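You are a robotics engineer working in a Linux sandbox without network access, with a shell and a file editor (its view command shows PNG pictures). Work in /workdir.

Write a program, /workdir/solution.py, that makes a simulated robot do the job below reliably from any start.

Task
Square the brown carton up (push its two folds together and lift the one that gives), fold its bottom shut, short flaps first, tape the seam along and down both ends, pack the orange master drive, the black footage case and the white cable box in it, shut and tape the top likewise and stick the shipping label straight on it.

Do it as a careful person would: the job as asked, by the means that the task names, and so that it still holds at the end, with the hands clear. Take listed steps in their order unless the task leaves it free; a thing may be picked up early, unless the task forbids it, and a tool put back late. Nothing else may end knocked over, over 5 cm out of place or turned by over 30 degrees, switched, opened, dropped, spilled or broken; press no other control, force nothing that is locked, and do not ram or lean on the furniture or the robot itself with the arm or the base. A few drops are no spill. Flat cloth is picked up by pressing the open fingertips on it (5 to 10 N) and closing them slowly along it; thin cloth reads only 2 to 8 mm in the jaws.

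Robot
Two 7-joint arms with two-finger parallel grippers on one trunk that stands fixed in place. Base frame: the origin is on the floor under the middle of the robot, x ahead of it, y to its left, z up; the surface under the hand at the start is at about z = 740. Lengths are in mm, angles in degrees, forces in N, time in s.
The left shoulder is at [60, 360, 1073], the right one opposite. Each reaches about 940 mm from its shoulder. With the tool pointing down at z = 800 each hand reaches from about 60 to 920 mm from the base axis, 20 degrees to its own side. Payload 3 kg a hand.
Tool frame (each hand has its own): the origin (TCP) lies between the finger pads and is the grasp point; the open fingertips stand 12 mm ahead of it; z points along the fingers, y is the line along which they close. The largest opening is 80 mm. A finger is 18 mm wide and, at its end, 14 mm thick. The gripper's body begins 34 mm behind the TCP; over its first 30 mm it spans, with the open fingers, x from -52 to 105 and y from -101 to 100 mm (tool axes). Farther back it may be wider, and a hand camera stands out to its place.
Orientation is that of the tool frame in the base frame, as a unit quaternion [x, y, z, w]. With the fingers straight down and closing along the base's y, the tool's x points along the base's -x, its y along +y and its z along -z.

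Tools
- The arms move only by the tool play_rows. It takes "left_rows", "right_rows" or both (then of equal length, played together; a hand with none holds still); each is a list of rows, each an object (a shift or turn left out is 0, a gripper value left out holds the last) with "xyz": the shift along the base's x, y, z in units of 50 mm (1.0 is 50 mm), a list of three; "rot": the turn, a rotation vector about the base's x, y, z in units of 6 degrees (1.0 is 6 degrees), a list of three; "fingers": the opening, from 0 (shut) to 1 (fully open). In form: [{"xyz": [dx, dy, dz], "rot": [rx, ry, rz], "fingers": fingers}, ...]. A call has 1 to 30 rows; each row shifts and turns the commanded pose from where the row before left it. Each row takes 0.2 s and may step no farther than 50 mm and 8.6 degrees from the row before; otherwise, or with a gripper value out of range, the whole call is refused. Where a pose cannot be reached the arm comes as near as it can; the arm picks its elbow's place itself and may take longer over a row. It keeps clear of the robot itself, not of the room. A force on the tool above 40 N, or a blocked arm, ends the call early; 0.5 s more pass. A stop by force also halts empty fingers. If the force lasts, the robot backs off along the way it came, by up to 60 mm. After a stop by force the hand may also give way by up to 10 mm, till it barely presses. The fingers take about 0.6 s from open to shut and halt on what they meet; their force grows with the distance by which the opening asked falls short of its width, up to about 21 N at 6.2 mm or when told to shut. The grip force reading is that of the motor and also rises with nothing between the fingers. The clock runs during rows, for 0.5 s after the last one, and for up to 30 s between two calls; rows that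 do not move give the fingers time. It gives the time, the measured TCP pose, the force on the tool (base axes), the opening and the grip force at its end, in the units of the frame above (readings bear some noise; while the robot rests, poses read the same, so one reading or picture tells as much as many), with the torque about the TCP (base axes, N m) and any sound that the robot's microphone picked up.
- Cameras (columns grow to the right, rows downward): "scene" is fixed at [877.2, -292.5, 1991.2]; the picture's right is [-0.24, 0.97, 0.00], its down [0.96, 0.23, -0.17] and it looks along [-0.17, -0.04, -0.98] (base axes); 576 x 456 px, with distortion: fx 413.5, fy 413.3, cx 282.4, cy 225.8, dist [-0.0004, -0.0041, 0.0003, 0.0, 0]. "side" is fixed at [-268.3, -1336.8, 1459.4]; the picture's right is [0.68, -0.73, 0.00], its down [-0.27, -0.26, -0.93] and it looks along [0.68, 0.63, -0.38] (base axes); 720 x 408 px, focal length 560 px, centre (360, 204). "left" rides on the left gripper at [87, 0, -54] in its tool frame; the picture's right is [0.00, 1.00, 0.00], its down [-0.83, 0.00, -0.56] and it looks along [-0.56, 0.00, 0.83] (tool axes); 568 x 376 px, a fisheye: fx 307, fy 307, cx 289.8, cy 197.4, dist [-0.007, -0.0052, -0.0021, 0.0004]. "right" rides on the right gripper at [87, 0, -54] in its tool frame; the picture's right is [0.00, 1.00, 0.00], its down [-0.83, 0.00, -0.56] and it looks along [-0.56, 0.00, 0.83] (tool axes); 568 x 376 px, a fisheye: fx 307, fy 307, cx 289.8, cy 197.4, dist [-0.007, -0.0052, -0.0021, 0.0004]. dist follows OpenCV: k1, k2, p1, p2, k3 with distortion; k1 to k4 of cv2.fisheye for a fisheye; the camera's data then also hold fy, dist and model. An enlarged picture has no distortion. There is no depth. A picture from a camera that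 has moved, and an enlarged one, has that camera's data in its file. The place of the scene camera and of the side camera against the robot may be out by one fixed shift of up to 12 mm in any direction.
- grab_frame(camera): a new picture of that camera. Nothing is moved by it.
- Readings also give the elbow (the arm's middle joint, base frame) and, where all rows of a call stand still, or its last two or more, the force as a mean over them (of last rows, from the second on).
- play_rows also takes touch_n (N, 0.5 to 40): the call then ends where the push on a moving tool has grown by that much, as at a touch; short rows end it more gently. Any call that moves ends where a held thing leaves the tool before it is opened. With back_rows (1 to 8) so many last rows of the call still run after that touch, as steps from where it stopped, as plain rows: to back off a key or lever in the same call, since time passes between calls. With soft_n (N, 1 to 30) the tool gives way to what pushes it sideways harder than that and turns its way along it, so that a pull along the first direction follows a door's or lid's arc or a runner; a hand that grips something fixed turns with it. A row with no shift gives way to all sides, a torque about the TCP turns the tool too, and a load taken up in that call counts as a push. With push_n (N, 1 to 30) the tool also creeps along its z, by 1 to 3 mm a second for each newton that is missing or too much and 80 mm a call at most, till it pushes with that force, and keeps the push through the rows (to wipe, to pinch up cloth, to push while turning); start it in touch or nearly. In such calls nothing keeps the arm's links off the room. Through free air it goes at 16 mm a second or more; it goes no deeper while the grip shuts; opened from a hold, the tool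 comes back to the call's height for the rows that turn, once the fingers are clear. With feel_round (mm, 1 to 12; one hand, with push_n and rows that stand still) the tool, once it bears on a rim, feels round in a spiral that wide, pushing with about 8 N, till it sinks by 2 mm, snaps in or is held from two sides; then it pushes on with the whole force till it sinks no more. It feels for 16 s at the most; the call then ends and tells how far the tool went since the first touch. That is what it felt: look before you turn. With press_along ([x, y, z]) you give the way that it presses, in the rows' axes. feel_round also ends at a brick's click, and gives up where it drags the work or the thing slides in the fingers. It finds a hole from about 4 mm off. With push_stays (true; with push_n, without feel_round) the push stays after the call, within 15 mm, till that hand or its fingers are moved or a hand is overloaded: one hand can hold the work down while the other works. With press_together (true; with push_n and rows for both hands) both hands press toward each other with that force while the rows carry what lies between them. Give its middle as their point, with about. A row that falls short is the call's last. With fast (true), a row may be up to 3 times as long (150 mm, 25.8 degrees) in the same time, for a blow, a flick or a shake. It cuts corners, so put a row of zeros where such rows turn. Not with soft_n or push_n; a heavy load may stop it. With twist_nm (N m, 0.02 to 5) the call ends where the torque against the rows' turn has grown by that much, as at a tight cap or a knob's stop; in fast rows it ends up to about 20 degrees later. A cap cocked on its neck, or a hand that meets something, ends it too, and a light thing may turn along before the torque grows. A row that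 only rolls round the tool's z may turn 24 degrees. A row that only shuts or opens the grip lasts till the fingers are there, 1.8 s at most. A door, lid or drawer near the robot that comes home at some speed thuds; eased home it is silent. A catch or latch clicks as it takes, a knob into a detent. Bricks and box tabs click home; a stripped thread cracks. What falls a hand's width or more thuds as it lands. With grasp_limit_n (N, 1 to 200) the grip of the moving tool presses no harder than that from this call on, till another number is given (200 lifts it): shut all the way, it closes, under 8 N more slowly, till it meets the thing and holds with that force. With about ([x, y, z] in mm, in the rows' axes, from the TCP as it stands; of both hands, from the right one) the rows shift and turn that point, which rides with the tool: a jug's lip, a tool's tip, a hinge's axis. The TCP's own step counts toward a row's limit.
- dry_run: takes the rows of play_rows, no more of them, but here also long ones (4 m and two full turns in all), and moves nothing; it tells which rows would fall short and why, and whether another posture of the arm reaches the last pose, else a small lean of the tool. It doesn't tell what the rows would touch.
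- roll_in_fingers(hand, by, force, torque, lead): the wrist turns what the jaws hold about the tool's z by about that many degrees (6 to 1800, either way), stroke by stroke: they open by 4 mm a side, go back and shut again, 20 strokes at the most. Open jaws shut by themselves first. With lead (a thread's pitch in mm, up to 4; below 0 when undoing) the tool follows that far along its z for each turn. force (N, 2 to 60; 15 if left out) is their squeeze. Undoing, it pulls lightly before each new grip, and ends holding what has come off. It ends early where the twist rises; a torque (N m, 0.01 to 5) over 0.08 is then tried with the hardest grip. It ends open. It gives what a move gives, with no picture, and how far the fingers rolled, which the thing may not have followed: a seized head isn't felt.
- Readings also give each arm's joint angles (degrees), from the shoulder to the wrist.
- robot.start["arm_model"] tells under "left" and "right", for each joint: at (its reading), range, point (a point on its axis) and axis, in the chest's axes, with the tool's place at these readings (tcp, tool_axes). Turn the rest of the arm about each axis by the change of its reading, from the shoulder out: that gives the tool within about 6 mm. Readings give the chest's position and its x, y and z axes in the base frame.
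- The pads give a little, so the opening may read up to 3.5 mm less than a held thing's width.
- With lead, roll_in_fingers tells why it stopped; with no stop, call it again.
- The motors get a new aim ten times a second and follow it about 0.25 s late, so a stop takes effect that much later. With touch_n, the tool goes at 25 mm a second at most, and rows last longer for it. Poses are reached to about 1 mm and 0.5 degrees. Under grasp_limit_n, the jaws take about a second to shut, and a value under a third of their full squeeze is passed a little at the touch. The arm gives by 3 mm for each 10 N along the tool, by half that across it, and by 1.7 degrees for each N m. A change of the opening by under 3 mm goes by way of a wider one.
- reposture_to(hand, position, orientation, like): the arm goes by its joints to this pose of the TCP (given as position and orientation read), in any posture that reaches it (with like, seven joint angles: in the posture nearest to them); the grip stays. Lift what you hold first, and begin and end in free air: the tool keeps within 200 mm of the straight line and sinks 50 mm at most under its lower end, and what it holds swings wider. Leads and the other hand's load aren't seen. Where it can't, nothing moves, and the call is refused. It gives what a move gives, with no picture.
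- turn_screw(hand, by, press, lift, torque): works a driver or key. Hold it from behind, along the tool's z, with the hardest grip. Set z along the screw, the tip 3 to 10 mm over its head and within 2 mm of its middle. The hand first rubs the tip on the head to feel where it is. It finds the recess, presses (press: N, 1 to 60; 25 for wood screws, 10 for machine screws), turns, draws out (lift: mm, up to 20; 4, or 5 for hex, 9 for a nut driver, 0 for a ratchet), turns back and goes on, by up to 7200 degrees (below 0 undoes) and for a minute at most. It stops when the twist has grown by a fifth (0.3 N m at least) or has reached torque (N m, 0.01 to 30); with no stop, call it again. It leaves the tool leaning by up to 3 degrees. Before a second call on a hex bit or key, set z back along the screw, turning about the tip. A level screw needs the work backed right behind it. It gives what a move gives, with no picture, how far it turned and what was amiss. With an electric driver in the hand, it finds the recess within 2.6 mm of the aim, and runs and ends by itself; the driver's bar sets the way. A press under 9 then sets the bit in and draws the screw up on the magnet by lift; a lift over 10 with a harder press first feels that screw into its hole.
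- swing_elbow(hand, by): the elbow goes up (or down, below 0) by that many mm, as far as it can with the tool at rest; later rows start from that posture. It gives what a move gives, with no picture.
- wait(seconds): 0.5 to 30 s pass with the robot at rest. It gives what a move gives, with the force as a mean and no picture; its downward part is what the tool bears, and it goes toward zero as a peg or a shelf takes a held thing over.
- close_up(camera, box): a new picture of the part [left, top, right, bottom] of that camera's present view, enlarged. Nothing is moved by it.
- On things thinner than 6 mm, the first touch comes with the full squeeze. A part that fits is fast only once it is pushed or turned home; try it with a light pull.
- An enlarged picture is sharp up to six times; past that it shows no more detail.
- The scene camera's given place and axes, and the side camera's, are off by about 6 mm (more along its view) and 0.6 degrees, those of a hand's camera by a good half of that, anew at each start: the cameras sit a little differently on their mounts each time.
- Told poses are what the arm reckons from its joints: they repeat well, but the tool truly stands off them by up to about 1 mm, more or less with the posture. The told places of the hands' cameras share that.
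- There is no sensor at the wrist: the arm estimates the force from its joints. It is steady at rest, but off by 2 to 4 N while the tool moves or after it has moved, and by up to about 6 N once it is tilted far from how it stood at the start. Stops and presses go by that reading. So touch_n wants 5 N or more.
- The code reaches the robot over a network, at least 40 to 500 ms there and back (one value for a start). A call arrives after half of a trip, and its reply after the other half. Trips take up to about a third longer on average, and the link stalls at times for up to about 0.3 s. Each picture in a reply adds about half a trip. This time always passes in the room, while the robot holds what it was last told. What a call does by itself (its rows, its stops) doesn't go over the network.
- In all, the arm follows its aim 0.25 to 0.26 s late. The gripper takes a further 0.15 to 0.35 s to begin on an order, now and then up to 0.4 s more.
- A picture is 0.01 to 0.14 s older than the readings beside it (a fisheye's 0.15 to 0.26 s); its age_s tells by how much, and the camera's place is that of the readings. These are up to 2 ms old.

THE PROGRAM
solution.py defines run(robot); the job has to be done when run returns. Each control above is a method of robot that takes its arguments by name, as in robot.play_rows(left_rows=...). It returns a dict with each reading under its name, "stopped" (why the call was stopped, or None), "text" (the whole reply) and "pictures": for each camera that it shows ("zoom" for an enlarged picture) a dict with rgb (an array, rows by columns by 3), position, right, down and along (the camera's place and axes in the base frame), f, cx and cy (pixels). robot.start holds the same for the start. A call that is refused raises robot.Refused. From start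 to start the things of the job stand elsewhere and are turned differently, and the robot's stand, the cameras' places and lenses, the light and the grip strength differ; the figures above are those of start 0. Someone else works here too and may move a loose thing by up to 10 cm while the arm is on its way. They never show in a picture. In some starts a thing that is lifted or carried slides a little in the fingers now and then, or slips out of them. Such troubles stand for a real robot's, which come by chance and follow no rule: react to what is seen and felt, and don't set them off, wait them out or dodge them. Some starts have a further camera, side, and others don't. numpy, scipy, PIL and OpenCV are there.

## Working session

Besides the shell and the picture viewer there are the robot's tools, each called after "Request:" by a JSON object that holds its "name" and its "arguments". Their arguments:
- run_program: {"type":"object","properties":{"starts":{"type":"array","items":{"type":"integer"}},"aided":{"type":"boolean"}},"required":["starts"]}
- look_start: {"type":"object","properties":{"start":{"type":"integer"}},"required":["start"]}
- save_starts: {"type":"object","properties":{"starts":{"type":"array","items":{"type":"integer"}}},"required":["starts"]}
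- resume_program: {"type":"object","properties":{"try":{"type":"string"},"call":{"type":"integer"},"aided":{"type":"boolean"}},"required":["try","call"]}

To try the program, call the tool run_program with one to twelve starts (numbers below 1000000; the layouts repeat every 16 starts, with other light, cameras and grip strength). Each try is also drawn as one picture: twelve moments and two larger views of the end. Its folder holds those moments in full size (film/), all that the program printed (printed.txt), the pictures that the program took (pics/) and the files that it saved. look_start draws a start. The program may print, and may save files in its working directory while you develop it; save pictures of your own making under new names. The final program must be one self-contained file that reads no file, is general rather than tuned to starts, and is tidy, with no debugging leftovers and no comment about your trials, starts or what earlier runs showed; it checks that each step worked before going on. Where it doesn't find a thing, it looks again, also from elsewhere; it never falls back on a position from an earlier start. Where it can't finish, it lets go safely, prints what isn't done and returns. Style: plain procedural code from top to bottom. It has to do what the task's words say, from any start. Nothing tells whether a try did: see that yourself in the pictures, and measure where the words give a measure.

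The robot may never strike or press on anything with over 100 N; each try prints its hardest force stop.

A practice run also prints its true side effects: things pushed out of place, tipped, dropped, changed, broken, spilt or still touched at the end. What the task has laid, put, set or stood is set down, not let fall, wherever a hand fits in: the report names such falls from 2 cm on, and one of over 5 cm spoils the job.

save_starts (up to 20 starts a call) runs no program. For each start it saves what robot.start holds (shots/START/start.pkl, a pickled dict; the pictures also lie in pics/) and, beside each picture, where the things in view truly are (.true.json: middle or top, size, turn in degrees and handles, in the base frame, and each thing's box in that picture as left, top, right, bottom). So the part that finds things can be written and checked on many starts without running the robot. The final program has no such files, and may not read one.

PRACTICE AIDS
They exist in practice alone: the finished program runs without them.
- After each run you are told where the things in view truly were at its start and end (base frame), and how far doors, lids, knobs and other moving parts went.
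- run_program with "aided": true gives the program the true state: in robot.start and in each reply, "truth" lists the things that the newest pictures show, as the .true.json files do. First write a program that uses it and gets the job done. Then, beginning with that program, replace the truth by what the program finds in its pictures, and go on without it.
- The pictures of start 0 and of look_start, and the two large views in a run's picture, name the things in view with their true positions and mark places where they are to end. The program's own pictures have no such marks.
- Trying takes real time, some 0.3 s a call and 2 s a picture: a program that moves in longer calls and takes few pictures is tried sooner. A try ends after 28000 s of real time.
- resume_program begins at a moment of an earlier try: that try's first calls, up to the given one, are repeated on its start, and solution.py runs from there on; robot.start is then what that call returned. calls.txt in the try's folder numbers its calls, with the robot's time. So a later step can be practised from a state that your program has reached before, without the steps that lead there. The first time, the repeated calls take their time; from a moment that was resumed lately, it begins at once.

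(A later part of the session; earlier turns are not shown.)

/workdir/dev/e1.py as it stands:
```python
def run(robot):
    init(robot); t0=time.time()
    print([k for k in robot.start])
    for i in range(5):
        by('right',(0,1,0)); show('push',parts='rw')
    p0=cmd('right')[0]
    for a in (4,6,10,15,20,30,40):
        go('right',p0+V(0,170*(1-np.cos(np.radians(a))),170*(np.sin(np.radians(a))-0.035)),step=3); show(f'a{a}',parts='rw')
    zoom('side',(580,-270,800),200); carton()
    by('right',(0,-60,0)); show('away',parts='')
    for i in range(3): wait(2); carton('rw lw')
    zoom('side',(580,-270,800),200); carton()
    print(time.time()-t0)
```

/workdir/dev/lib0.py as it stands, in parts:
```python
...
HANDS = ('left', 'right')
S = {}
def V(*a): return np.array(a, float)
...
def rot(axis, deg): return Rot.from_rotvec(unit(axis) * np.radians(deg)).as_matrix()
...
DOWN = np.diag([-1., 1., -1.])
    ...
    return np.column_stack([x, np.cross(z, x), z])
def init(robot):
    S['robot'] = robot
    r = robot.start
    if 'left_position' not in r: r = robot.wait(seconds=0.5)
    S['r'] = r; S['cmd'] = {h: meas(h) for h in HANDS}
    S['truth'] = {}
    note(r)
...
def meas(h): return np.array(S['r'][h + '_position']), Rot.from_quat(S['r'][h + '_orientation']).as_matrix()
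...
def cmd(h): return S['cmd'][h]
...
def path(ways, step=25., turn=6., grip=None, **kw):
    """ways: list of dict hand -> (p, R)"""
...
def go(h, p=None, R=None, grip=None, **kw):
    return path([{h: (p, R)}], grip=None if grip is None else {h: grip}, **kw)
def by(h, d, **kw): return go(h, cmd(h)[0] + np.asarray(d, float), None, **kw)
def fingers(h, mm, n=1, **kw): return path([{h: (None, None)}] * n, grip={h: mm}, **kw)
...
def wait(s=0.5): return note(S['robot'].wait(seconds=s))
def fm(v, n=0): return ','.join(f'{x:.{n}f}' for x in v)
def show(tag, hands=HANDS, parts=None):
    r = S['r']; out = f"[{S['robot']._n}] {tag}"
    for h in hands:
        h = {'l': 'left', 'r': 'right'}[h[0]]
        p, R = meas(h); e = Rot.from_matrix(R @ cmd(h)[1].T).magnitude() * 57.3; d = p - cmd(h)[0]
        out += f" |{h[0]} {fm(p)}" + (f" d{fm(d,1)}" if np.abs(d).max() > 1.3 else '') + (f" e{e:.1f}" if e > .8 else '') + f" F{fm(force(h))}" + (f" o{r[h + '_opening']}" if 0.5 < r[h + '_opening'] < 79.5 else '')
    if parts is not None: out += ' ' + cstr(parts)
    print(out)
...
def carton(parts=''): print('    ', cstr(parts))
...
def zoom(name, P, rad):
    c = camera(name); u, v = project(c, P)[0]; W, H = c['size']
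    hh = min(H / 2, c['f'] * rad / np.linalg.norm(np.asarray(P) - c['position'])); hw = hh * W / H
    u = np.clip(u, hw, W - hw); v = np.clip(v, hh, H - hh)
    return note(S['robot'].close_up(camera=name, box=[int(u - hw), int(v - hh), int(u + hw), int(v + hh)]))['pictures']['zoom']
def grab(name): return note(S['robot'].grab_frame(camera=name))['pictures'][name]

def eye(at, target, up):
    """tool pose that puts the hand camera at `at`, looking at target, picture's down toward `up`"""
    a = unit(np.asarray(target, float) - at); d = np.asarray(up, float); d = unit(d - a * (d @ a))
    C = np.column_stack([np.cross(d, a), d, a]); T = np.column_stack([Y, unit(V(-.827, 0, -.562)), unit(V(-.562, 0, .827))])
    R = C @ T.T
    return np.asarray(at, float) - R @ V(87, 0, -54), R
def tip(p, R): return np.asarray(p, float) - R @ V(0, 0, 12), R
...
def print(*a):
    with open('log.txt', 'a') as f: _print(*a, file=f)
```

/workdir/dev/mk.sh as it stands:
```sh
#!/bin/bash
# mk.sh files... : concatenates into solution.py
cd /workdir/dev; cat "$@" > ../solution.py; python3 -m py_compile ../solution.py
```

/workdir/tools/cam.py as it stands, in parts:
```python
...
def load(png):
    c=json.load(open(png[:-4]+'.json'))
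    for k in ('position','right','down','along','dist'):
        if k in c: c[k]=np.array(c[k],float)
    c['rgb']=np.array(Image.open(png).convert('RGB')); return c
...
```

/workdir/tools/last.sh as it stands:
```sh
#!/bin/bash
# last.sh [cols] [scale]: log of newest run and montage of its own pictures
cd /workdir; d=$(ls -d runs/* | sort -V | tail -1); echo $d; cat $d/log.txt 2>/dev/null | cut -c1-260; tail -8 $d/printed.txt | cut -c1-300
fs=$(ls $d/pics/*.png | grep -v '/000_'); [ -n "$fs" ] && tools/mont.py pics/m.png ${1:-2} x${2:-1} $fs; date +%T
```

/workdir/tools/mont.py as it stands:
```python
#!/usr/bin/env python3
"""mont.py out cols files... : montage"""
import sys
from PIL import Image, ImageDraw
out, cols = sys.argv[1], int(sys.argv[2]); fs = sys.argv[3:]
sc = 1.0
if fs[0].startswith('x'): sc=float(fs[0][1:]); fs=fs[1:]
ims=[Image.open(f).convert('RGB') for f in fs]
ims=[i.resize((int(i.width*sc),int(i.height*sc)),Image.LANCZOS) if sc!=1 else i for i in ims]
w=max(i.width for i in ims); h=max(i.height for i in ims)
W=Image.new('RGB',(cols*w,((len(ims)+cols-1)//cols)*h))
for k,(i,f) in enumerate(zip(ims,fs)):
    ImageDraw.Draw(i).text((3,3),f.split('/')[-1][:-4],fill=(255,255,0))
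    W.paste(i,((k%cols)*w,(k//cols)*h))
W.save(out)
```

View /workdir/pics/m.png

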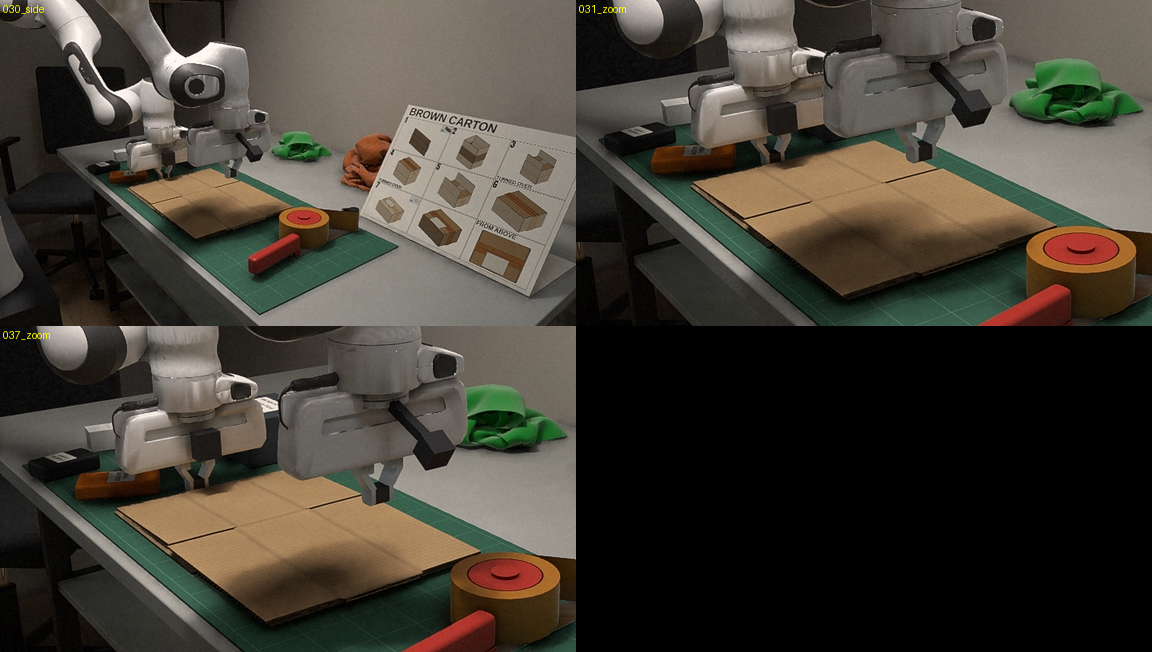

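```bash
cd /workdir && sed -n '8,14p' runs/006_start2/calls.txt; sed -i "s/{S\['robot'\]._n}\]/{S['robot']._n - 1 + S.get('base', 0)}]/; s/def init(robot):/def init(robot, base=0):\n    S['base'] = base/" dev/lib0.py; sed -i 's/init(robot);/init(robot,9);/; /for k in robot.start/d' dev/e1.py; dev/mk.sh lib0.py e1.py
```

```text
8 14.1 s play_rows
9 16.7 s play_rows
10 18.1 s play_rows
11 19.0 s play_rows
12 19.9 s play_rows
13 20.7 s play_rows
14 21.5 s play_rows
```

Request:
{"name": "resume_program", "arguments": {"try": "005_start2", "call": 9, "aided": true}}

```text
start 2: the program ran to its end; ended at 43 s after 19 calls; force stops 0; side effects: none; picture: runs/007_start2/film.png
truly, at the start (base frame, mm): brown carton middle [580.0, -185.0, 746.0], turned -90.0 degrees; orange master drive middle [479.0, 10.0, 755.0], turned -115.0 degrees; brown carton inside top [535.0, -185.0, 832.0], turned -90.0 degrees; black footage case middle [448.0, 135.0, 756.0], turned 100.0 degrees; white cable box middle [568.0, 217.0, 759.0], turned 79.0 degrees; shipping label middle [685.0, 40.0, 819.0], turned -90.0 degrees; brown carton back bottom flap middle [486.0, -355.0, 756.0], turned to 0.0 degrees (shut 90.0, open 0.0); brown carton back wall middle [580.0, -355.0, 756.0], turned to 178.0 degrees (shut 90.0, open 0.0); brown carton right bottom flap middle [490.0, -390.0, 749.0], turned to -0.0 degrees (shut 90.0, open 0.0); green packing mat middle [595.0, -270.0, 742.0], turned -90.0 degrees; brown carton front bottom flap middle [486.0, -185.0, 746.0], turned to 0.0 degrees (shut 90.0, open 0.0); brown carton right wall middle [580.0, -390.0, 749.0], turned to 2.0 degrees (shut 90.0, open 0.0); brown carton left bottom flap middle [490.0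, -150.0, 753.0], turned to 0.0 degrees (shut 90.0, open 0.0); brown carton left wall middle [580.0, -150.0, 753.0], turned to 2.0 degrees (shut 90.0, open 0.0); brown carton back top flap middle [674.0, -355.0, 756.0], turned to 0.0 degrees (shut 90.0, open 0.0); label feeder middle [711.0, 40.0, 781.0], turned -90.0 degrees
truly, at the end (base frame, mm): brown carton middle [579.0, -186.0, 746.0], turned -90.0 degrees; orange master drive middle [479.0, 10.0, 755.0], turned -115.0 degrees; brown carton inside top [535.0, -186.0, 832.0], turned -90.0 degrees; black footage case middle [448.0, 135.0, 756.0], turned 100.0 degrees; white cable box middle [568.0, 217.0, 759.0], turned 79.0 degrees; shipping label middle [685.0, 40.0, 819.0], turned -90.0 degrees; brown carton left wall middle [579.0, -150.0, 753.0], turned to 2.0 degrees (shut 90.0, open 0.0); brown carton left bottom flap middle [489.0, -151.0, 753.0], turned to 0.1 degrees (shut 90.0, open 0.0); brown carton left top flap middle [669.0, -150.0, 753.0], turned to 0.1 degrees (shut 90.0, open 0.0); brown carton front bottom flap middle [485.0, -186.0, 746.0], turned to 0.0 degrees (shut 90.0, open 0.0); brown carton right wall middle [580.0, -391.0, 749.0], turned to 2.0 degrees (shut 90.0, open 0.0); red tape gun middle [604.0, -616.0, 773.0], turned 10.0 degrees; brown carton right bottom flap middle [490.0, -391.0, 749.0], turned to -0.0 degrees (shut 90.0, open 0.0); brown carton front top flap middle [673.0, -185.0, 746.0], turned to 0.0 degrees (shut 90.0, open 0.0); brown carton back wall middle [580.0, -355.0, 756.0], turned to 178.0 degrees (shut 90.0, open 0.0); label feeder middle [711.0, 40.0, 781.0], turned -90.0 degrees
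truly, parts that move: brown carton back bottom flap turns from 90 (shut) to 0 (open) degrees: 0 at the start, 0 to 0 on the way, 0 at the end; brown carton back wall turns from 90 (shut) to 0 (open) degrees: 178 at the start, 178 to 178 on the way, 178 at the end; brown carton right bottom flap turns from 90 (shut) to 0 (open) degrees: -0 at the start, -0 to -0 on the way, -0 at the end; brown carton front bottom flap turns from 90 (shut) to 0 (open) degrees: 0 at the start, 0 to 0 on the way, 0 at the end; brown carton right wall turns from 90 (shut) to 0 (open) degrees: 2 at the start, 2 to 2.1 on the way, 2 at the end; brown carton left bottom flap turns from 90 (shut) to 0 (open) degrees: 0 at the start, 0 to 0.1 on the way, 0.1 at the end; brown carton left wall turns from 90 (shut) to 0 (open) degrees: 2 at the start, 2 to 2.1 on the way, 2 at the end; brown carton back top flap turns from 90 (shut) to 0 (open) degrees: 0 at the start, 0 to 0 on the way, 0 at the end
```

```bash
cd /workdir && tools/last.sh 2 0.8
```

```text
runs/007_start2
[10] push |l 562,-54,759 F1,3,0 |r 561,-482,759 F-1,-1,0 C 580,-183,746 y-90 t0 rw=2 
[11] push |l 562,-54,759 F1,3,0 |r 560,-481,759 d-0.3,-1.8,0.0 F-1,-2,0 C 580,-183,746 y-90 t0 rw=2 
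[12] push |l 562,-54,759 F0,4,1 |r 560,-481,759 d-0.5,-2.3,0.1 F-2,-3,0 C 580,-182,746 y-90 t0 rw=2 
[13] push |l 562,-53,759 d0.2,1.4,0.1 F0,6,1 |r 561,-480,759 d-0.1,-2.5,0.2 F-1,-5,0 C 580,-181,746 y-90 t0 rw=2 
[14] push |l 562,-52,759 d0.2,1.8,0.1 F0,7,1 |r 560,-480,759 d-0.6,-3.1,0.2 F-1,-6,-0 C 580,-181,746 y-90 t0 rw=2 
[15] a4 |l 562,-52,759 d0.4,2.1,-0.1 F0,8,2 |r 560,-479,764 d-0.6,-2.7,-1.0 F-1,-6,-1 C 580,-181,747 y-90 t1 rw=2 
[16] a6 |l 562,-52,759 d0.5,2.3,-0.1 F0,9,1 |r 560,-479,771 d-0.9,-3.0,-0.4 F1,-7,-1 C 580,-180,749 y-90 t2 rw=2 
[17] a10 |l 562,-52,759 d0.8,2.6,0.0 F0,9,2 |r 560,-478,782 d-0.3,-3.6,-0.9 F0,-8,-1 C 580,-180,752 y-90 t3 rw=2 
[18] a15 |l 562,-51,759 d0.8,3.1,-0.1 F-0,11,2 |r 560,-476,797 d-0.4,-5.0,0.2 F-1,-10,-1 C 580,-179,757 y-90 t5 rw=2 
[19] a20 |l 562,-50,758 d1.0,4.4,-0.2 F-0,13,3 |r 560,-473,812 d-0.9,-6.5,0.3 F-0,-15,0 C 580,-178,761 y-90 t7 rw=2 
[20] a30 |l 563,-46,758 d1.8,8.2,-0.2 F-0,21,4 |r 561,-464,841 d0.4,-10.4,2.5 F0,-25,3 C 581,-173,769 y-90 t11 rw=2 
[21] a40 |l 564,-41,758 d2.9,13.3,-0.6 e1.2 F-1,31,7 |r 561,-453,867 d0.5,-15.8,4.8 e1.2 F-1,-37,10 C 582,-166,777 y-90 t15 rw=2 
     C 582,-166,777 y-90 t15 bbf=0 bw=178 fbf=0 ftf=-0 lbf=0 ltf=0 lw=2 rbf=-0 rtf=-0 rw=2 
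[24] away |l 561,-55,759 F1,1,-0 |r 560,-497,862 F-0,2,2 C 579,-186,746 y-90 t0 bw=178 fbf=0 ftf=0 lbf=0 ltf=0 lw=2 rbf=-0 rw=2 
     C 579,-186,746 y-90 t0 lw=2 rw=2 
     C 579,-186,746 y-90 t0 lw=2 rw=2 
     C 579,-186,746 y-90 t0 lw=2 rw=2 
     C 579,-186,746 y-90 t0 bw=178 fbf=0 ftf=0 lbf=0 ltf=0 lw=2 rbf=-0 rw=2 
26.368373155593872
13:24:55
```

```bash
cd /workdir && cat > dev/e1.py <<'EOF'
def rw(): return S['truth']['brown carton right wall']['now']
def run(robot):
    init(robot); t0=time.time()
    x=555.; yl=-65.; yr=-475.
    RL = rot(X,-8)@rot(Z,-90)@DOWN
    RR = rot(X,15)@rot(Z,-90)@DOWN
    path([{'left':tip((x,yl+14,860),RL),'right':tip((x,yr-16,860),RR)}],grip={'left':0,'right':0}); show('above')
    path([{'left':tip((x,yl+14,755),RL),'right':tip((x,yr-16,757),RR)}],step=10); show('low')
    z0={}
    for h in HANDS:
        by(h,(0,0,-25),touch_n=5,step=2); show('touch',[h]); z0[h]=meas(h)[0][2]
        by(h,(0,0,1)); show('up',[h])
    by('left',(0,-5,0),step=2); show('l',parts='rw')
    p=cmd('right')[0]
    for dz in (3,1.5,4.5,0.5):
        go('right',V(p[0],p[1],z0['right']+dz)); show(f'dz {dz}')
        by('right',(0,20,0),step=1.5,touch_n=6); show('r',parts='rw')
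        for i in range(5):
            by('right',(0,3,0.3),step=1); show('push',parts='rw')
            if rw()>5: break
        if dz==3: zoom('right',(560,-475,753),40);zoom('side',(560,-475,753),40);zoom('side',(560,-65,753),40)
        for i in range(3):
            by('right',(0,0,3),step=1); show('lift',parts='rw')
        if rw()>3: break
        by('right',(0,0,-9)); by('right',(0,-22,0))
    print(time.time()-t0)
EOF
dev/mk.sh lib0.py e1.py
```

```text
(no output)
```

Request:
{"name": "run_program", "arguments": {"starts": [2], "aided": true}}

```text
start 2: the program ran to its end; ended at 29 s after 20 calls; force stops 0; side effects: parcel is still touched; parcel right is still touched; parcel left is still touched; picture: runs/008_start2/film.png
truly, at the start (base frame, mm): brown carton middle [580.0, -185.0, 746.0], turned -90.0 degrees; orange master drive middle [479.0, 10.0, 755.0], turned -115.0 degrees; brown carton inside top [535.0, -185.0, 832.0], turned -90.0 degrees; black footage case middle [448.0, 135.0, 756.0], turned 100.0 degrees; white cable box middle [568.0, 217.0, 759.0], turned 79.0 degrees; shipping label middle [685.0, 40.0, 819.0], turned -90.0 degrees; brown carton back bottom flap middle [486.0, -355.0, 756.0], turned to 0.0 degrees (shut 90.0, open 0.0); brown carton back wall middle [580.0, -355.0, 756.0], turned to 178.0 degrees (shut 90.0, open 0.0); brown carton right bottom flap middle [490.0, -390.0, 749.0], turned to -0.0 degrees (shut 90.0, open 0.0); green packing mat middle [595.0, -270.0, 742.0], turned -90.0 degrees; brown carton front bottom flap middle [486.0, -185.0, 746.0], turned to 0.0 degrees (shut 90.0, open 0.0); brown carton right wall middle [580.0, -390.0, 749.0], turned to 2.0 degrees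 (shut 90.0, open 0.0); brown carton left bottom flap middle [490.0, -150.0, 753.0], turned to 0.0 degrees (shut 90.0, open 0.0); brown carton left wall middle [580.0, -150.0, 753.0], turned to 2.0 degrees (shut 90.0, open 0.0); brown carton back top flap middle [674.0, -355.0, 756.0], turned to 0.0 degrees (shut 90.0, open 0.0); label feeder middle [711.0, 40.0, 781.0], turned -90.0 degrees
truly, at the end (base frame, mm): brown carton middle [582.0, -174.0, 746.0], turned -90.0 degrees; orange master drive middle [479.0, 10.0, 755.0], turned -115.0 degrees; brown carton inside top [537.0, -174.0, 832.0], turned -90.0 degrees; black footage case middle [448.0, 135.0, 756.0], turned 100.0 degrees; white cable box middle [568.0, 217.0, 759.0], turned 79.0 degrees; shipping label middle [685.0, 40.0, 819.0], turned -90.0 degrees; brown carton left wall middle [582.0, -139.0, 758.0], turned to 5.8 degrees (shut 90.0, open 0.0); brown carton right wall middle [580.0, -379.0, 754.0], turned to 5.8 degrees (shut 90.0, open 0.0); brown carton left bottom flap middle [492.0, -138.0, 758.0], turned to 0.0 degrees (shut 90.0, open 0.0); brown carton right bottom flap middle [491.0, -379.0, 754.0], turned to -0.0 degrees (shut 90.0, open 0.0); brown carton back wall middle [581.0, -344.0, 767.0], turned to 174.2 degrees (shut 90.0, open 0.0); brown carton front bottom flap middle [488.0, -174.0, 746.0], turned to 0.0 degrees (shut 90.0, open 0.0); brown carton left top flap middle [672.0, -139.0, 758.0], turned to 0.0 degrees (shut 90.0, open 0.0); brown carton back bottom flap middle [487.0, -343.0, 767.0], turned to 0.0 degrees (shut 90.0, open 0.0); brown carton right top flap middle [670.0, -380.0, 754.0], turned to -0.0 degrees (shut 90.0, open 0.0); red tape gun middle [604.0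, -616.0, 773.0], turned 10.0 degrees
truly, parts that move: brown carton back bottom flap turns from 90 (shut) to 0 (open) degrees: 0 at the start, 0 to 0 on the way, 0 at the end; brown carton back wall turns from 90 (shut) to 0 (open) degrees: 178 at the start, 174.2 to 178 on the way, 174.2 at the end; brown carton right bottom flap turns from 90 (shut) to 0 (open) degrees: -0 at the start, -0 to -0 on the way, -0 at the end; brown carton front bottom flap turns from 90 (shut) to 0 (open) degrees: 0 at the start, 0 to 0 on the way, 0 at the end; brown carton right wall turns from 90 (shut) to 0 (open) degrees: 2 at the start, 2 to 5.8 on the way, 5.8 at the end; brown carton left bottom flap turns from 90 (shut) to 0 (open) degrees: 0 at the start, 0 to 0 on the way, 0 at the end; brown carton left wall turns from 90 (shut) to 0 (open) degrees: 2 at the start, 2 to 5.8 on the way, 5.8 at the end; brown carton back top flap turns from 90 (shut) to 0 (open) degrees: 0 at the start, 0 to 0 on the way, 0 at the end
```

```bash
cd /workdir && tools/last.sh 3 0.8
```

```text
runs/008_start2
[1] above |l 555,-50,871 F0,1,0 |r 555,-494,872 F-2,3,-0
[2] low |l 555,-50,767 F0,2,1 |r 556,-495,769 F-1,2,1
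   STOP row 8 (left hand): the force on the tool changed by as much as w
[3] touch |l 555,-50,758 F1,1,1
[4] up |l 555,-49,759 F1,2,0
   STOP row 8 (right hand): the force on the tool changed by as much as 
[5] touch |r 555,-495,758 F-1,2,0
[6] up |r 555,-494,759 F-1,1,-0
[7] l |l 555,-54,759 F1,2,1 |r 555,-494,759 F-1,1,-0 C 580,-185,746 y-90 t0 rw=2 
[8] dz 3 |l 555,-54,758 F1,2,1 |r 555,-494,761 F-1,2,-0
   STOP row 12 (right hand): the force on the tool changed by as much as
[9] r |l 556,-51,758 d1.2,3.2,-0.4 F1,2,0 |r 556,-483,762 F-3,1,0 C 581,-182,746 y-90 t0 rw=2 
[10] push |l 556,-50,758 d1.2,4.1,-0.7 F1,5,0 |r 556,-482,762 d0.2,-1.6,0.1 F-3,-3,0 C 581,-181,746 y-90 t0 rw=2 
[11] push |l 557,-49,758 d1.5,5.6,-0.9 F1,8,1 |r 555,-480,762 d-0.3,-2.9,0.3 F-2,-6,0 C 581,-179,746 y-90 t0 rw=2 
[12] push |l 557,-47,758 d2.1,7.2,-1.0 F1,11,1 |r 555,-479,763 d-0.5,-4.4,1.0 F-2,-9,0 C 581,-178,746 y-90 t0 rw=2 
[13] push |l 558,-46,758 d2.4,8.3,-1.0 F1,14,2 |r 556,-477,764 d0.4,-6.0,0.8 F-2,-13,0 C 582,-176,746 y-90 t0 rw=2 
[14] push |l 558,-45,758 d2.7,9.8,-0.8 e0.8 F1,17,2 |r 556,-476,764 d0.0,-7.4,1.3 F-2,-16,-0 C 582,-175,746 y-90 t0 rw=3 
[18] lift |l 558,-45,758 d2.7,9.9,-0.8 e0.8 F1,17,2 |r 556,-475,767 d-0.1,-6.9,1.2 F-2,-15,-1 C 582,-175,746 y-90 t0 rw=4 
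[19] lift |l 558,-45,758 d2.7,10.0,-0.8 e0.8 F1,17,2 |r 555,-475,770 d-0.2,-6.7,1.3 F-2,-15,-1 C 582,-175,746 y-90 t0 rw=5 
[20] lift |l 558,-45,758 d2.7,10.0,-0.8 e0.8 F1,17,2 |r 556,-475,774 d0.0,-6.5,1.7 F-3,-15,-1 C 582,-174,746 y-90 t0 rw=6 
27.78141689300537
13:26:44
```

```bash
cd /workdir
cat > dev/e1.py <<'EOF'
def rw(): return S['truth']['brown carton right wall']['now']
def run(robot):
    init(robot,20); t0=time.time()
    p0=cmd('right')[0]; a0=np.radians(6)
    for a,rel in ((8,2),(10,4),(13,6),(16,8),(20,9),(25,10),(30,11),(40,11),(50,11)):
        a_=np.radians(a)
        go('right',p0+V(0,170*(np.cos(a0)-np.cos(a_))-rel,170*(np.sin(a_)-np.sin(a0))),step=3); show(f'a{a}',parts='rw')
    zoom('side',(580,-270,800),200); carton()
    for a in (45,40,35,30,25,20,15,10):
        a_=np.radians(a)
        go('right',p0+V(0,170*(np.cos(a0)-np.cos(a_))-13,170*(np.sin(a_)-np.sin(a0))),step=3); show(f'a{a}',parts='rw')
    by('right',(0,-30,0)); show('away',parts='')
    for i in range(3): wait(3); carton('rw lw')
    zoom('side',(580,-270,800),200); carton()
    print(time.time()-t0)
EOF
dev/mk.sh lib0.py e1.py
```

```text
(no output)
```

Request:
{"name": "resume_program", "arguments": {"try": "008_start2", "call": 20, "aided": true}}

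```text
start 2: the program ran to its end; ended at 70 s after 24 calls; force stops 0; side effects: none; picture: runs/009_start2/film.png
truly, at the start (base frame, mm): brown carton middle [580.0, -185.0, 746.0], turned -90.0 degrees; orange master drive middle [479.0, 10.0, 755.0], turned -115.0 degrees; brown carton inside top [535.0, -185.0, 832.0], turned -90.0 degrees; black footage case middle [448.0, 135.0, 756.0], turned 100.0 degrees; white cable box middle [568.0, 217.0, 759.0], turned 79.0 degrees; shipping label middle [685.0, 40.0, 819.0], turned -90.0 degrees; brown carton back bottom flap middle [486.0, -355.0, 756.0], turned to 0.0 degrees (shut 90.0, open 0.0); brown carton back wall middle [580.0, -355.0, 756.0], turned to 178.0 degrees (shut 90.0, open 0.0); brown carton right bottom flap middle [490.0, -390.0, 749.0], turned to -0.0 degrees (shut 90.0, open 0.0); green packing mat middle [595.0, -270.0, 742.0], turned -90.0 degrees; brown carton front bottom flap middle [486.0, -185.0, 746.0], turned to 0.0 degrees (shut 90.0, open 0.0); brown carton right wall middle [580.0, -390.0, 749.0], turned to 2.0 degrees (shut 90.0, open 0.0); brown carton left bottom flap middle [490.0, -150.0, 753.0], turned to 0.0 degrees (shut 90.0, open 0.0); brown carton left wall middle [580.0, -150.0, 753.0], turned to 2.0 degrees (shut 90.0, open 0.0); brown carton back top flap middle [674.0, -355.0, 756.0], turned to 0.0 degrees (shut 90.0, open 0.0); label feeder middle [711.0, 40.0, 781.0], turned -90.0 degrees
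truly, at the end (base frame, mm): brown carton middle [580.0, -182.0, 746.0], turned -90.0 degrees; orange master drive middle [479.0, 10.0, 755.0], turned -115.0 degrees; brown carton inside top [536.0, -182.0, 832.0], turned -90.0 degrees; black footage case middle [448.0, 135.0, 756.0], turned 100.0 degrees; white cable box middle [568.0, 217.0, 759.0], turned 79.0 degrees; shipping label middle [685.0, 40.0, 819.0], turned -90.0 degrees; brown carton left wall middle [580.0, -146.0, 763.0], turned to 9.1 degrees (shut 90.0, open 0.0); brown carton left bottom flap middle [490.0, -146.0, 763.0], turned to 0.0 degrees (shut 90.0, open 0.0); red tape gun middle [604.0, -616.0, 773.0], turned 10.0 degrees; brown carton right wall middle [581.0, -387.0, 759.0], turned to 9.1 degrees (shut 90.0, open 0.0); brown carton right bottom flap middle [491.0, -387.0, 759.0], turned to -0.0 degrees (shut 90.0, open 0.0); brown carton left top flap middle [670.0, -146.0, 763.0], turned to 0.0 degrees (shut 90.0, open 0.0); brown carton front bottom flap middle [486.0, -182.0, 746.0], turned to 0.0 degrees (shut 90.0, open 0.0); brown carton back wall middle [580.0, -350.0, 777.0], turned to 170.9 degrees (shut 90.0, open 0.0); brown carton right top flap middle [670.0, -386.0, 759.0], turned to -0.0 degrees (shut 90.0, open 0.0); brown carton back bottom flap middle [487.0, -350.0, 777.0], turned to 0.0 degrees (shut 90.0, open 0.0)
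truly, parts that move: brown carton back bottom flap turns from 90 (shut) to 0 (open) degrees: 0 at the start, 0 to 0 on the way, 0 at the end; brown carton back wall turns from 90 (shut) to 0 (open) degrees: 178 at the start, 130.2 to 178 on the way, 170.9 at the end; brown carton right bottom flap turns from 90 (shut) to 0 (open) degrees: -0 at the start, -0 to -0 on the way, -0 at the end; brown carton front bottom flap turns from 90 (shut) to 0 (open) degrees: 0 at the start, 0 to 0 on the way, 0 at the end; brown carton right wall turns from 90 (shut) to 0 (open) degrees: 2 at the start, 2 to 49.8 on the way, 9.1 at the end; brown carton left bottom flap turns from 90 (shut) to 0 (open) degrees: 0 at the start, 0 to 0 on the way, 0 at the end; brown carton left wall turns from 90 (shut) to 0 (open) degrees: 2 at the start, 2 to 49.8 on the way, 9.1 at the end; brown carton back top flap turns from 90 (shut) to 0 (open) degrees: 0 at the start, 0 to 0 on the way, 0 at the end
```

```bash
cd /workdir && tools/last.sh 3 0.7
```

```text
runs/009_start2
[21] a8 |l 558,-45,758 F1,16,2 |r 556,-475,779 F-1,-12,-1 C 582,-175,746 y-90 t0 rw=8 
[22] a10 |l 558,-46,758 d-0.3,-1.4,0.0 F0,14,2 |r 556,-475,785 d0.4,2.4,-0.8 F-1,-10,-0 C 582,-176,746 y-90 t0 rw=10 
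[23] a13 |l 557,-47,758 d-0.8,-2.4,0.1 F1,11,1 |r 555,-474,793 d-0.1,2.8,-0.9 F-1,-8,0 C 581,-177,746 y-90 t0 rw=12 
[24] a16 |l 557,-48,758 d-0.9,-3.0,-0.1 F1,10,0 |r 555,-473,802 d-0.1,3.8,-1.0 F-2,-8,0 C 581,-178,746 y-90 t0 rw=14 
[25] a20 |l 557,-48,758 d-1.0,-3.7,-0.1 F1,8,-1 |r 555,-470,814 d-0.1,4.3,-0.6 F-1,-6,0 C 581,-178,746 y-90 t0 rw=18 
[26] a25 |l 557,-49,758 d-1.2,-4.2,-0.2 F1,8,-0 |r 556,-465,827 d0.4,4.4,-1.1 F-1,-5,-0 C 581,-179,746 y-90 t0 rw=24 
[27] a30 |l 556,-49,758 d-1.5,-4.4,-0.1 F1,7,-1 |r 555,-459,840 d-0.3,5.1,-0.9 F-1,-5,1 C 581,-179,746 y-90 t0 rw=29 
[28] a40 |l 556,-49,758 d-1.5,-4.3,-0.1 F0,7,-0 |r 556,-442,865 d0.5,4.7,-0.4 F0,-6,2 C 581,-180,746 y-90 t0 rw=39 
[29] a50 |l 556,-49,758 d-1.6,-4.1,-0.1 F1,8,-0 |r 556,-422,886 d0.5,4.4,0.0 F-1,-6,4 C 581,-180,746 y-90 t0 rw=50 
     C 581,-180,746 y-90 t0 bbf=0 btf=0 bw=130 fbf=0 lbf=0 ltf=0 lw=50 rbf=-0 rtf=-0 rw=50 
[32] a45 |l 556,-49,758 d-1.6,-4.9,-0.1 F0,6,0 |r 556,-434,875 d0.3,5.1,-0.8 F1,-3,5 C 581,-181,746 y-90 t0 rw=44 
[33] a40 |l 556,-50,758 d-1.7,-5.1,-0.1 F0,6,0 |r 556,-443,864 d0.2,5.5,-0.9 F-0,-3,5 C 581,-181,746 y-90 t0 rw=39 
[34] a35 |l 556,-50,758 d-1.7,-5.2,-0.1 F0,6,-0 |r 556,-452,852 d0.7,5.4,-1.5 F-0,-3,3 C 581,-180,746 y-90 t0 rw=34 
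[35] a30 |l 556,-50,758 d-1.7,-5.3,-0.1 F-0,6,0 |r 556,-460,839 d0.3,5.4,-1.9 F-1,-2,2 C 581,-180,746 y-90 t0 rw=29 
[36] a25 |l 556,-50,758 d-1.7,-5.5,-0.1 F-0,5,-1 |r 555,-467,826 d-0.1,5.8,-1.6 F-1,-1,3 C 581,-181,746 y-90 t0 rw=24 
[37] a20 |l 556,-50,758 d-1.7,-5.8,-0.1 F-0,5,-0 |r 556,-472,813 d0.2,5.9,-1.1 F-1,1,3 C 581,-181,746 y-90 t0 rw=19 
[38] a15 |l 556,-50,758 d-1.7,-5.9,0.0 F-0,5,0 |r 556,-477,799 d0.2,6.1,-1.2 F-0,-0,2 C 581,-181,746 y-90 t0 rw=14 
[39] a10 |l 556,-50,758 d-1.6,-5.7,0.1 F0,5,-0 |r 556,-480,784 d0.2,6.5,-1.9 F-0,-3,3 C 581,-180,746 y-90 t0 rw=9 
[40] away |l 556,-52,758 d-2.0,-7.4,0.3 F-0,1,0 |r 555,-508,783 d-0.2,7.6,-2.5 e0.9 F-1,3,2 C 580,-182,746 y-90 t0 bbf=0 bw=171 fbf=0 lbf=0 ltf=0 lw=9 rbf=-0 rtf=-0 rw=9 
     C 580,-182,746 y-90 t0 lw=9 rw=9 
     C 580,-182,746 y-90 t0 lw=9 rw=9 
     C 580,-182,746 y-90 t0 lw=9 rw=9 
     C 580,-182,746 y-90 t0 bbf=0 bw=171 fbf=0 lbf=0 ltf=0 lw=9 rbf=-0 rtf=-0 rw=9 
43.87676644325256
13:28:39
```

```bash
cd /workdir && cat > dev/e1.py <<'EOF'
def rw(): return S['truth']['brown carton right wall']['now']
def run(robot):
    init(robot,29); t0=time.time()
    p0=cmd('right')[0]; a0=np.radians(50)
    for k in range(5):
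        by('right',(0,-8,0),step=3); show('back',parts='rw')
    wait(3); carton('rw')
    pl,RL=cmd('left'); t=pl+RL@V(-9,0,12); R2=rot(X,-22)@rot(Z,-90)@DOWN
    by('left',(0,-40,0),step=5); show('shift',parts='rw')
    t=t+V(-15,-40,1)
    tt=cmd('left')[0]+RL@V(9,0,12)+V(-10,0,1)
    go('left',tt-R2@V(9,0,12),R2,turn=2); show('tilt',parts='rw')
    zoom('side',(580,-270,800),200); carton()
    print(time.time()-t0)
EOF
python3 - <<'EOF'
s=open('/workdir/dev/e1.py').read()
s=s.replace("""    by('left',(0,-40,0),step=5); show('shift',parts='rw')
""","""    path([{h:(cmd(h)[0]+V(0,-50,0),None) for h in HANDS}],step=5); show('shift',parts='rw')
""").replace("""    zoom('side',(580,-270,800),200); carton()
""","""    c=np.array(S['truth']['brown carton']['centre']); piv=c+V(0,-120,1.6)
    a=rw()
    RR=cmd('right')[1]
    def at(a,off=0): 
        a_=np.radians(a); return piv+V(0,-170*np.cos(a_)-3.6*np.sin(a_)-off,170*np.sin(a_)-3.6*np.cos(a_)-3)-RR@V(9,0,10)
    go('right',at(a,15)); show('pre',parts='rw')
    for a in (45,50,55,60,65,70):
        go('right',at(a,-3),step=3); show(f'a{a}',parts='rw')
    zoom('side',(580,-270,800),200); carton()
    for k in range(4):
        by('right',(0,-15,0),step=3); show('back',parts='rw')
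""")
open('/workdir/dev/e1.py','w').write(s)
EOF
dev/mk.sh lib0.py e1.py
```

```text
(no output)
```

Request:
{"name": "resume_program", "arguments": {"try": "009_start2", "call": 29, "aided": true}}

```text
start 2: the program crashed; ended at 59 s after 8 calls; force stops 0; side effects: none; picture: runs/010_start2/film.png
truly, at the start (base frame, mm): brown carton middle [580.0, -185.0, 746.0], turned -90.0 degrees; orange master drive middle [479.0, 10.0, 755.0], turned -115.0 degrees; brown carton inside top [535.0, -185.0, 832.0], turned -90.0 degrees; black footage case middle [448.0, 135.0, 756.0], turned 100.0 degrees; white cable box middle [568.0, 217.0, 759.0], turned 79.0 degrees; shipping label middle [685.0, 40.0, 819.0], turned -90.0 degrees; brown carton back bottom flap middle [486.0, -355.0, 756.0], turned to 0.0 degrees (shut 90.0, open 0.0); brown carton back wall middle [580.0, -355.0, 756.0], turned to 178.0 degrees (shut 90.0, open 0.0); brown carton right bottom flap middle [490.0, -390.0, 749.0], turned to -0.0 degrees (shut 90.0, open 0.0); green packing mat middle [595.0, -270.0, 742.0], turned -90.0 degrees; brown carton front bottom flap middle [486.0, -185.0, 746.0], turned to 0.0 degrees (shut 90.0, open 0.0); brown carton right wall middle [580.0, -390.0, 749.0], turned to 2.0 degrees (shut 90.0, open 0.0); brown carton left bottom flap middle [490.0, -150.0, 753.0], turned to 0.0 degrees (shut 90.0, open 0.0); brown carton left wall middle [580.0, -150.0, 753.0], turned to 2.0 degrees (shut 90.0, open 0.0); brown carton back top flap middle [674.0, -355.0, 756.0], turned to 0.0 degrees (shut 90.0, open 0.0); label feeder middle [711.0, 40.0, 781.0], turned -90.0 degrees
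truly, at the end (base frame, mm): brown carton middle [581.0, -232.0, 746.0], turned -88.0 degrees; orange master drive middle [479.0, 10.0, 755.0], turned -115.0 degrees; brown carton inside top [536.0, -234.0, 832.0], turned -88.0 degrees; black footage case middle [448.0, 135.0, 756.0], turned 100.0 degrees; white cable box middle [568.0, 217.0, 759.0], turned 79.0 degrees; shipping label middle [685.0, 40.0, 819.0], turned -90.0 degrees; brown carton left wall middle [579.0, -195.0, 766.0], turned to 10.9 degrees (shut 90.0, open 0.0); brown carton left bottom flap middle [489.0, -198.0, 766.0], turned to 0.0 degrees (shut 90.0, open 0.0); brown carton front bottom flap middle [487.0, -235.0, 746.0], turned to 0.0 degrees (shut 90.0, open 0.0); brown carton right bottom flap middle [498.0, -439.0, 762.0], turned to -0.0 degrees (shut 90.0, open 0.0); brown carton back wall middle [586.0, -399.0, 782.0], turned to 169.1 degrees (shut 90.0, open 0.0); brown carton left top flap middle [669.0, -192.0, 766.0], turned to 0.0 degrees (shut 90.0, open 0.0); brown carton back bottom flap middle [493.0, -402.0, 782.0], turned to 0.0 degrees (shut 90.0, open 0.0); red tape gun middle [604.0, -616.0, 773.0], turned 10.0 degrees; green packing mat middle [595.0, -270.0, 742.0], turned -90.0 degrees; brown carton front top flap middle [674.0, -229.0, 746.0], turned to 0.0 degrees (shut 90.0, open 0.0)
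truly, parts that move: brown carton back bottom flap turns from 90 (shut) to 0 (open) degrees: 0 at the start, 0 to 0 on the way, 0 at the end; brown carton back wall turns from 90 (shut) to 0 (open) degrees: 178 at the start, 130.3 to 178 on the way, 169.1 at the end; brown carton right bottom flap turns from 90 (shut) to 0 (open) degrees: -0 at the start, -0 to -0 on the way, -0 at the end; brown carton front bottom flap turns from 90 (shut) to 0 (open) degrees: 0 at the start, 0 to 0 on the way, 0 at the end; brown carton right wall turns from 90 (shut) to 0 (open) degrees: 2 at the start, 2 to 2 on the way, 2 at the end; brown carton left bottom flap turns from 90 (shut) to 0 (open) degrees: 0 at the start, 0 to 0 on the way, 0 at the end; brown carton left wall turns from 90 (shut) to 0 (open) degrees: 2 at the start, 2 to 49.7 on the way, 10.9 at the end; brown carton back top flap turns from 90 (shut) to 0 (open) degrees: 0 at the start, 0 to 0 on the way, 0 at the end
Traceback (most recent call last):
  File "solution.py", line 139, in run
    a=rw()
  File "solution.py", line 126, in rw
    def rw(): return S['truth']['brown carton right wall']['now']
                     ~~~~~~~~~~^^^^^^^^^^^^^^^^^^^^^^^^^^^
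KeyError: 'brown carton right wall'
```

```bash
cd /workdir && tools/last.sh 3 0.7
```

```text
runs/010_start2
[30] back |l 556,-51,758 d-0.6,-2.9,0.1 F1,3,-1 |r 556,-427,884 d-0.3,2.4,-1.8 F0,1,2 C 580,-183,746 y-90 t0 
[31] back |l 556,-52,758 d-0.5,-3.4,0.4 F0,2,-1 |r 556,-434,884 d-0.1,2.9,-2.3 F-1,2,1 C 580,-183,749 y-90 t1 
[32] back |l 556,-52,758 d-0.5,-3.4,0.5 F0,2,-0 |r 556,-443,884 d-0.4,2.4,-2.1 F1,2,1 C 580,-183,754 y-90 t4 
[33] back |l 556,-52,758 d-0.8,-3.6,0.6 F0,1,0 |r 556,-451,884 d-0.3,2.7,-2.1 F-0,3,1 C 581,-183,746 y-90 t0 
[34] back |l 556,-52,758 d-0.9,-3.5,0.4 F-0,1,0 |r 555,-459,884 d-0.6,2.0,-2.3 F-0,2,0 C 581,-183,746 y-90 t0 
     C 581,-183,746 y-90 t0 
[36] shift |l 556,-102,758 d-1.0,-3.4,0.6 F1,2,1 |r 555,-509,884 d-0.6,2.7,-1.9 F-1,2,-1 C 581,-231,746 y-88 t0 
[37] tilt |l 545,-99,761 d-1.4,-4.0,1.0 F0,2,1 |r 555,-509,884 d-0.7,2.6,-1.9 F-1,1,0 C 581,-232,746 y-88 t0 
  File "solution.py", line 139, in run
    a=rw()
  File "solution.py", line 126, in rw
    def rw(): return S['truth']['brown carton right wall']['now']
                     ~~~~~~~~~~^^^^^^^^^^^^^^^^^^^^^^^^^^^
KeyError: 'brown carton right wall'
13:29:52ls: cannot access 'runs/010_start2/pics/*.png': No such file or directory
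```

```bash
cd /workdir
cat > tools/kin.py <<'EOF'
import numpy as np, pickle
from scipy.spatial.transform import Rotation as Rot
from scipy.optimize import least_squares
np.set_printoptions(precision=0, suppress=True, linewidth=200)
M=pickle.load(open('/workdir/shots/0/start.pkl','rb'))['arm_model']
X,Y,Z=np.eye(3); DOWN=np.diag([-1.,1,-1])
def V(*a): return np.array(a,float)
def unit(v): v=np.asarray(v,float); return v/np.linalg.norm(v)
def rot(a,deg):
    a=unit(a); t=np.radians(deg); K=np.array([[0,-a[2],a[1]],[a[2],0,-a[0]],[-a[1],a[0],0]])
    return np.eye(3)+np.sin(t)*K+(1-np.cos(t))*K@K
def frame(z,x):
    z=unit(z); x=np.asarray(x,float); x=unit(x-z*(x@z)); return np.column_stack([x,np.cross(z,x),z])
A={h:{k:np.array(v,float) for k,v in M[h].items()} for h in M}
def fk(h,q,full=False):
    m=A[h]; R=np.eye(3); t=V(0,0,1073); P=[];W=[]
    for i in range(7):
        P.append(R@m['point'][i]+t); W.append(R@m['axis'][i])
        Ri=rot(m['axis'][i],q[i]-m['at'][i]); t=t+R@(m['point'][i]-Ri@m['point'][i]); R=R@Ri
    p=R@m['tcp']+t; Rt=R@m['tool_axes'].T
    return (p,Rt,np.array(P),np.array(W)) if full else (p,Rt)
def margin(h,q):
    r=A[h]['range']; return float(np.min(np.minimum(q-r[:,0],r[:,1]-q)))
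def ik(h,p,R,q0,centre=0.0,it=60):
    q=np.array(q0,float); r=A[h]['range']; mid=r.mean(1); half=(r[:,1]-r[:,0])/2
    for k in range(it):
        pp,RR,P,W=fk(h,q,True)
        e=np.r_[(p-pp)/300,Rot.from_matrix(R@RR.T).as_rotvec()]
        if np.linalg.norm(e)<1e-4 and (k>it*0.6 or not centre): break
        J=np.vstack([np.cross(W,pp-P).T/300,W.T])
        Ji=J.T@np.linalg.inv(J@J.T+1e-4*np.eye(6)); d=Ji@e
        if centre and k<it*0.6: d+=(np.eye(7)-Ji@J)@(-centre*((q-mid)/half)**5)
        d*=min(1,0.3/max(np.abs(d).max(),1e-9))
        q=np.clip(q+np.degrees(d),r[:,0],r[:,1])
    return q,np.linalg.norm(e)<3e-3
def solutions(h,p,R,n=30,seed=0):
    rs=np.random.RandomState(seed); r=A[h]['range']; out=[]
    for i in range(n):
        q,ok=ik(h,p,R,A[h]['at'] if i==0 else rs.uniform(r[:,0],r[:,1])*[.6,.7,.6,1,1,1,1],centre=0.5,it=100)
        if ok and all(np.abs(q-o).max()>25 for o in out): out.append(q)
    return sorted(out,key=lambda q:-margin(h,q))
def follow(h,poses,q0,centre=0.15):
    """densely follow poses from q0; gives joint list at the poses and least margin (or None)"""
    q=np.array(q0,float); out=[]; worst=1e9; p0,R0=fk(h,q)
    for p,R in poses:
        w=Rot.from_matrix(R@R0.T).as_rotvec(); n=int(max(np.linalg.norm(p-p0)/25,np.linalg.norm(w)*57.3/6))+1
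        for i in range(1,n+1):
            q,ok=ik(h,p0+(p-p0)*i/n,Rot.from_rotvec(w*i/n).as_matrix()@R0,q,centre=centre,it=12)
            if not ok: return out,None
            worst=min(worst,margin(h,q))
        out.append(q); p0,R0=p,R
    return out,worst
EOF
cat > /tmp/t.py <<'EOF'
import sys; sys.path.insert(0,'/workdir/tools')
from kin import *
# gun frame G columns u,v,w ; grasp: tool z=-w tilted toward +u by t; camera toward -u (cs=-1) or +u
def grasp(t,cs):
    z=rot(Y,-t)@V(0,0,-1)
    return V(-180,35,0),frame(z,V(cs,0,0))
def poses(C,d,top,t,cs,th0=0,th1=60):
    g,Rg=grasp(t,cs); out=[]
    for s,z,th in [(-135,top-50,th0),(-135,top+12,th0),(0,top+12,10),(135,top+12,th1),(135,top-50,th1),(135,top-50,25)]:
        u=-Z*np.cos(np.radians(th))-d*np.sin(np.radians(th)); w=np.cross(-Z,-d); G=np.column_stack([u,np.cross(w,u),w])
        out.append((V(C[0],C[1],z)+d*s+G@g,G@Rg))
    return out
for yaw in (0,45,90,135,180,225,270,315):
  d=rot(Z,yaw)@X
  for t in (0,30):
    for cs in (-1,1):
      res=[]
      for C,top in (((600,-320),848),((600,-160),933)):
        P=poses(C,d,top,t,cs); best=None
        for q in solutions('right',*P[0],n=10):
            o,w=follow('right',P,q)
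            if w is not None and (best is None or w>best[0]): best=(round(w),o[2],fk('right',o[2],True)[2][3])
        res.append(best)
      print(yaw,t,cs,[None if b is None else b[0] for b in res],*(res[0][1:] if res[0] else []))
EOF
time python3 /tmp/t.py
```

```text
0 0 -1 [None, None]
0 0 1 [None, None]
0 30 -1 [None, None]
0 30 1 [None, None]
45 0 -1 [11, 17] [-75. -43.  91. 140. -90.  40. -37.] [  83. -129. 1303.]
45 0 1 [1, 6] [106.  98. -80. 147.  38.   4.  55.] [  53.  -39. 1013.]
45 30 -1 [14, None] [-54. -10.  68. 137. -75.  46. -69.] [ 109. -296. 1390.]
45 30 1 [6, None] [105.  74. -90. 141.  42.  22.  33.] [  62.  -46. 1162.]
90 0 -1 [None, None]
90 0 1 [None, None]
90 30 -1 [22, 31] [  82.  -45.  -78.  145. -131.   41.  -89.] [ 110. -582. 1307.]
90 30 1 [3, 23] [  85.  -61.  -80.  147. -132.   52.   80.] [ 118. -635. 1239.]
135 0 -1 [0, None] [-45.   1.  33. 145. 118.  72.  20.] [ 144. -380. 1388.]
135 0 1 [None, None]
135 30 -1 [None, 21]
135 30 1 [None, 9]
180 0 -1 [14, 2] [-27.  22.   8. 116.  74. 100.  32.] [ 238. -435. 1336.]
180 0 1 [8, None] [  96.  -63. -101.  121.   32.   63. -126.] [ 168. -639. 1204.]
180 30 -1 [None, None]
180 30 1 [None, None]
225 0 -1 [None, None]
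225 0 1 [None, None]
225 30 -1 [None, None]
225 30 1 [None, None]
270 0 -1 [None, None]
270 0 1 [None, None]
270 30 -1 [None, None]
270 30 1 [None, None]
315 0 -1 [None, None]
315 0 1 [None, None]
315 30 -1 [None, None]
315 30 1 [None, None]
real	0m18.085s
user	0m18.140s
sys	0m0.052s
```

```bash
cd /workdir && cat > dev/e2.py <<'EOF'
def gun():
    g=S['truth'].get('red tape gun')
    if g and 'red tape gun' in S['seen']:
        p,R=meas('right'); print('    gun',g['centre'],g['yaw'],g['tilt'],'in tool',fm(R.T@(np.array(g['centre'])-p)))
    print('    T',S['r']['right_wrist_torque'],'grip',S['r']['right_grasp_force'],'q',fm(S['r']['right_joint angles']))
def run(robot):
    init(robot); t0=time.time()
    G=rot(Z,9.6); O=V(752,-639,768); g=V(-178,35,0); Rg=frame(-Z,-X)
    p=O+G@g; R=G@Rg
    path([{'right':(p+V(0,0,120),R),'left':(V(450,250,1100),None)}],grip={'right':60},step=40); show('above','r'); grab('right'); gun()
    go('right',p,step=15); fingers('right',0,3); show('grip','r'); gun(); grab('right'); gun()
    by('right',(0,0,30),step=5); wait(1); show('lift','r'); gun(); zoom('side',p+V(60,0,30),120); gun()
    by('right',(0,0,100),step=10); wait(3); show('lift','r'); gun(); zoom('side',p+V(60,0,100),140); gun(); grab('right'); gun()
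    print(time.time()-t0)
EOF
dev/mk.sh lib0.py e2.py
```

```text
(no output)
```

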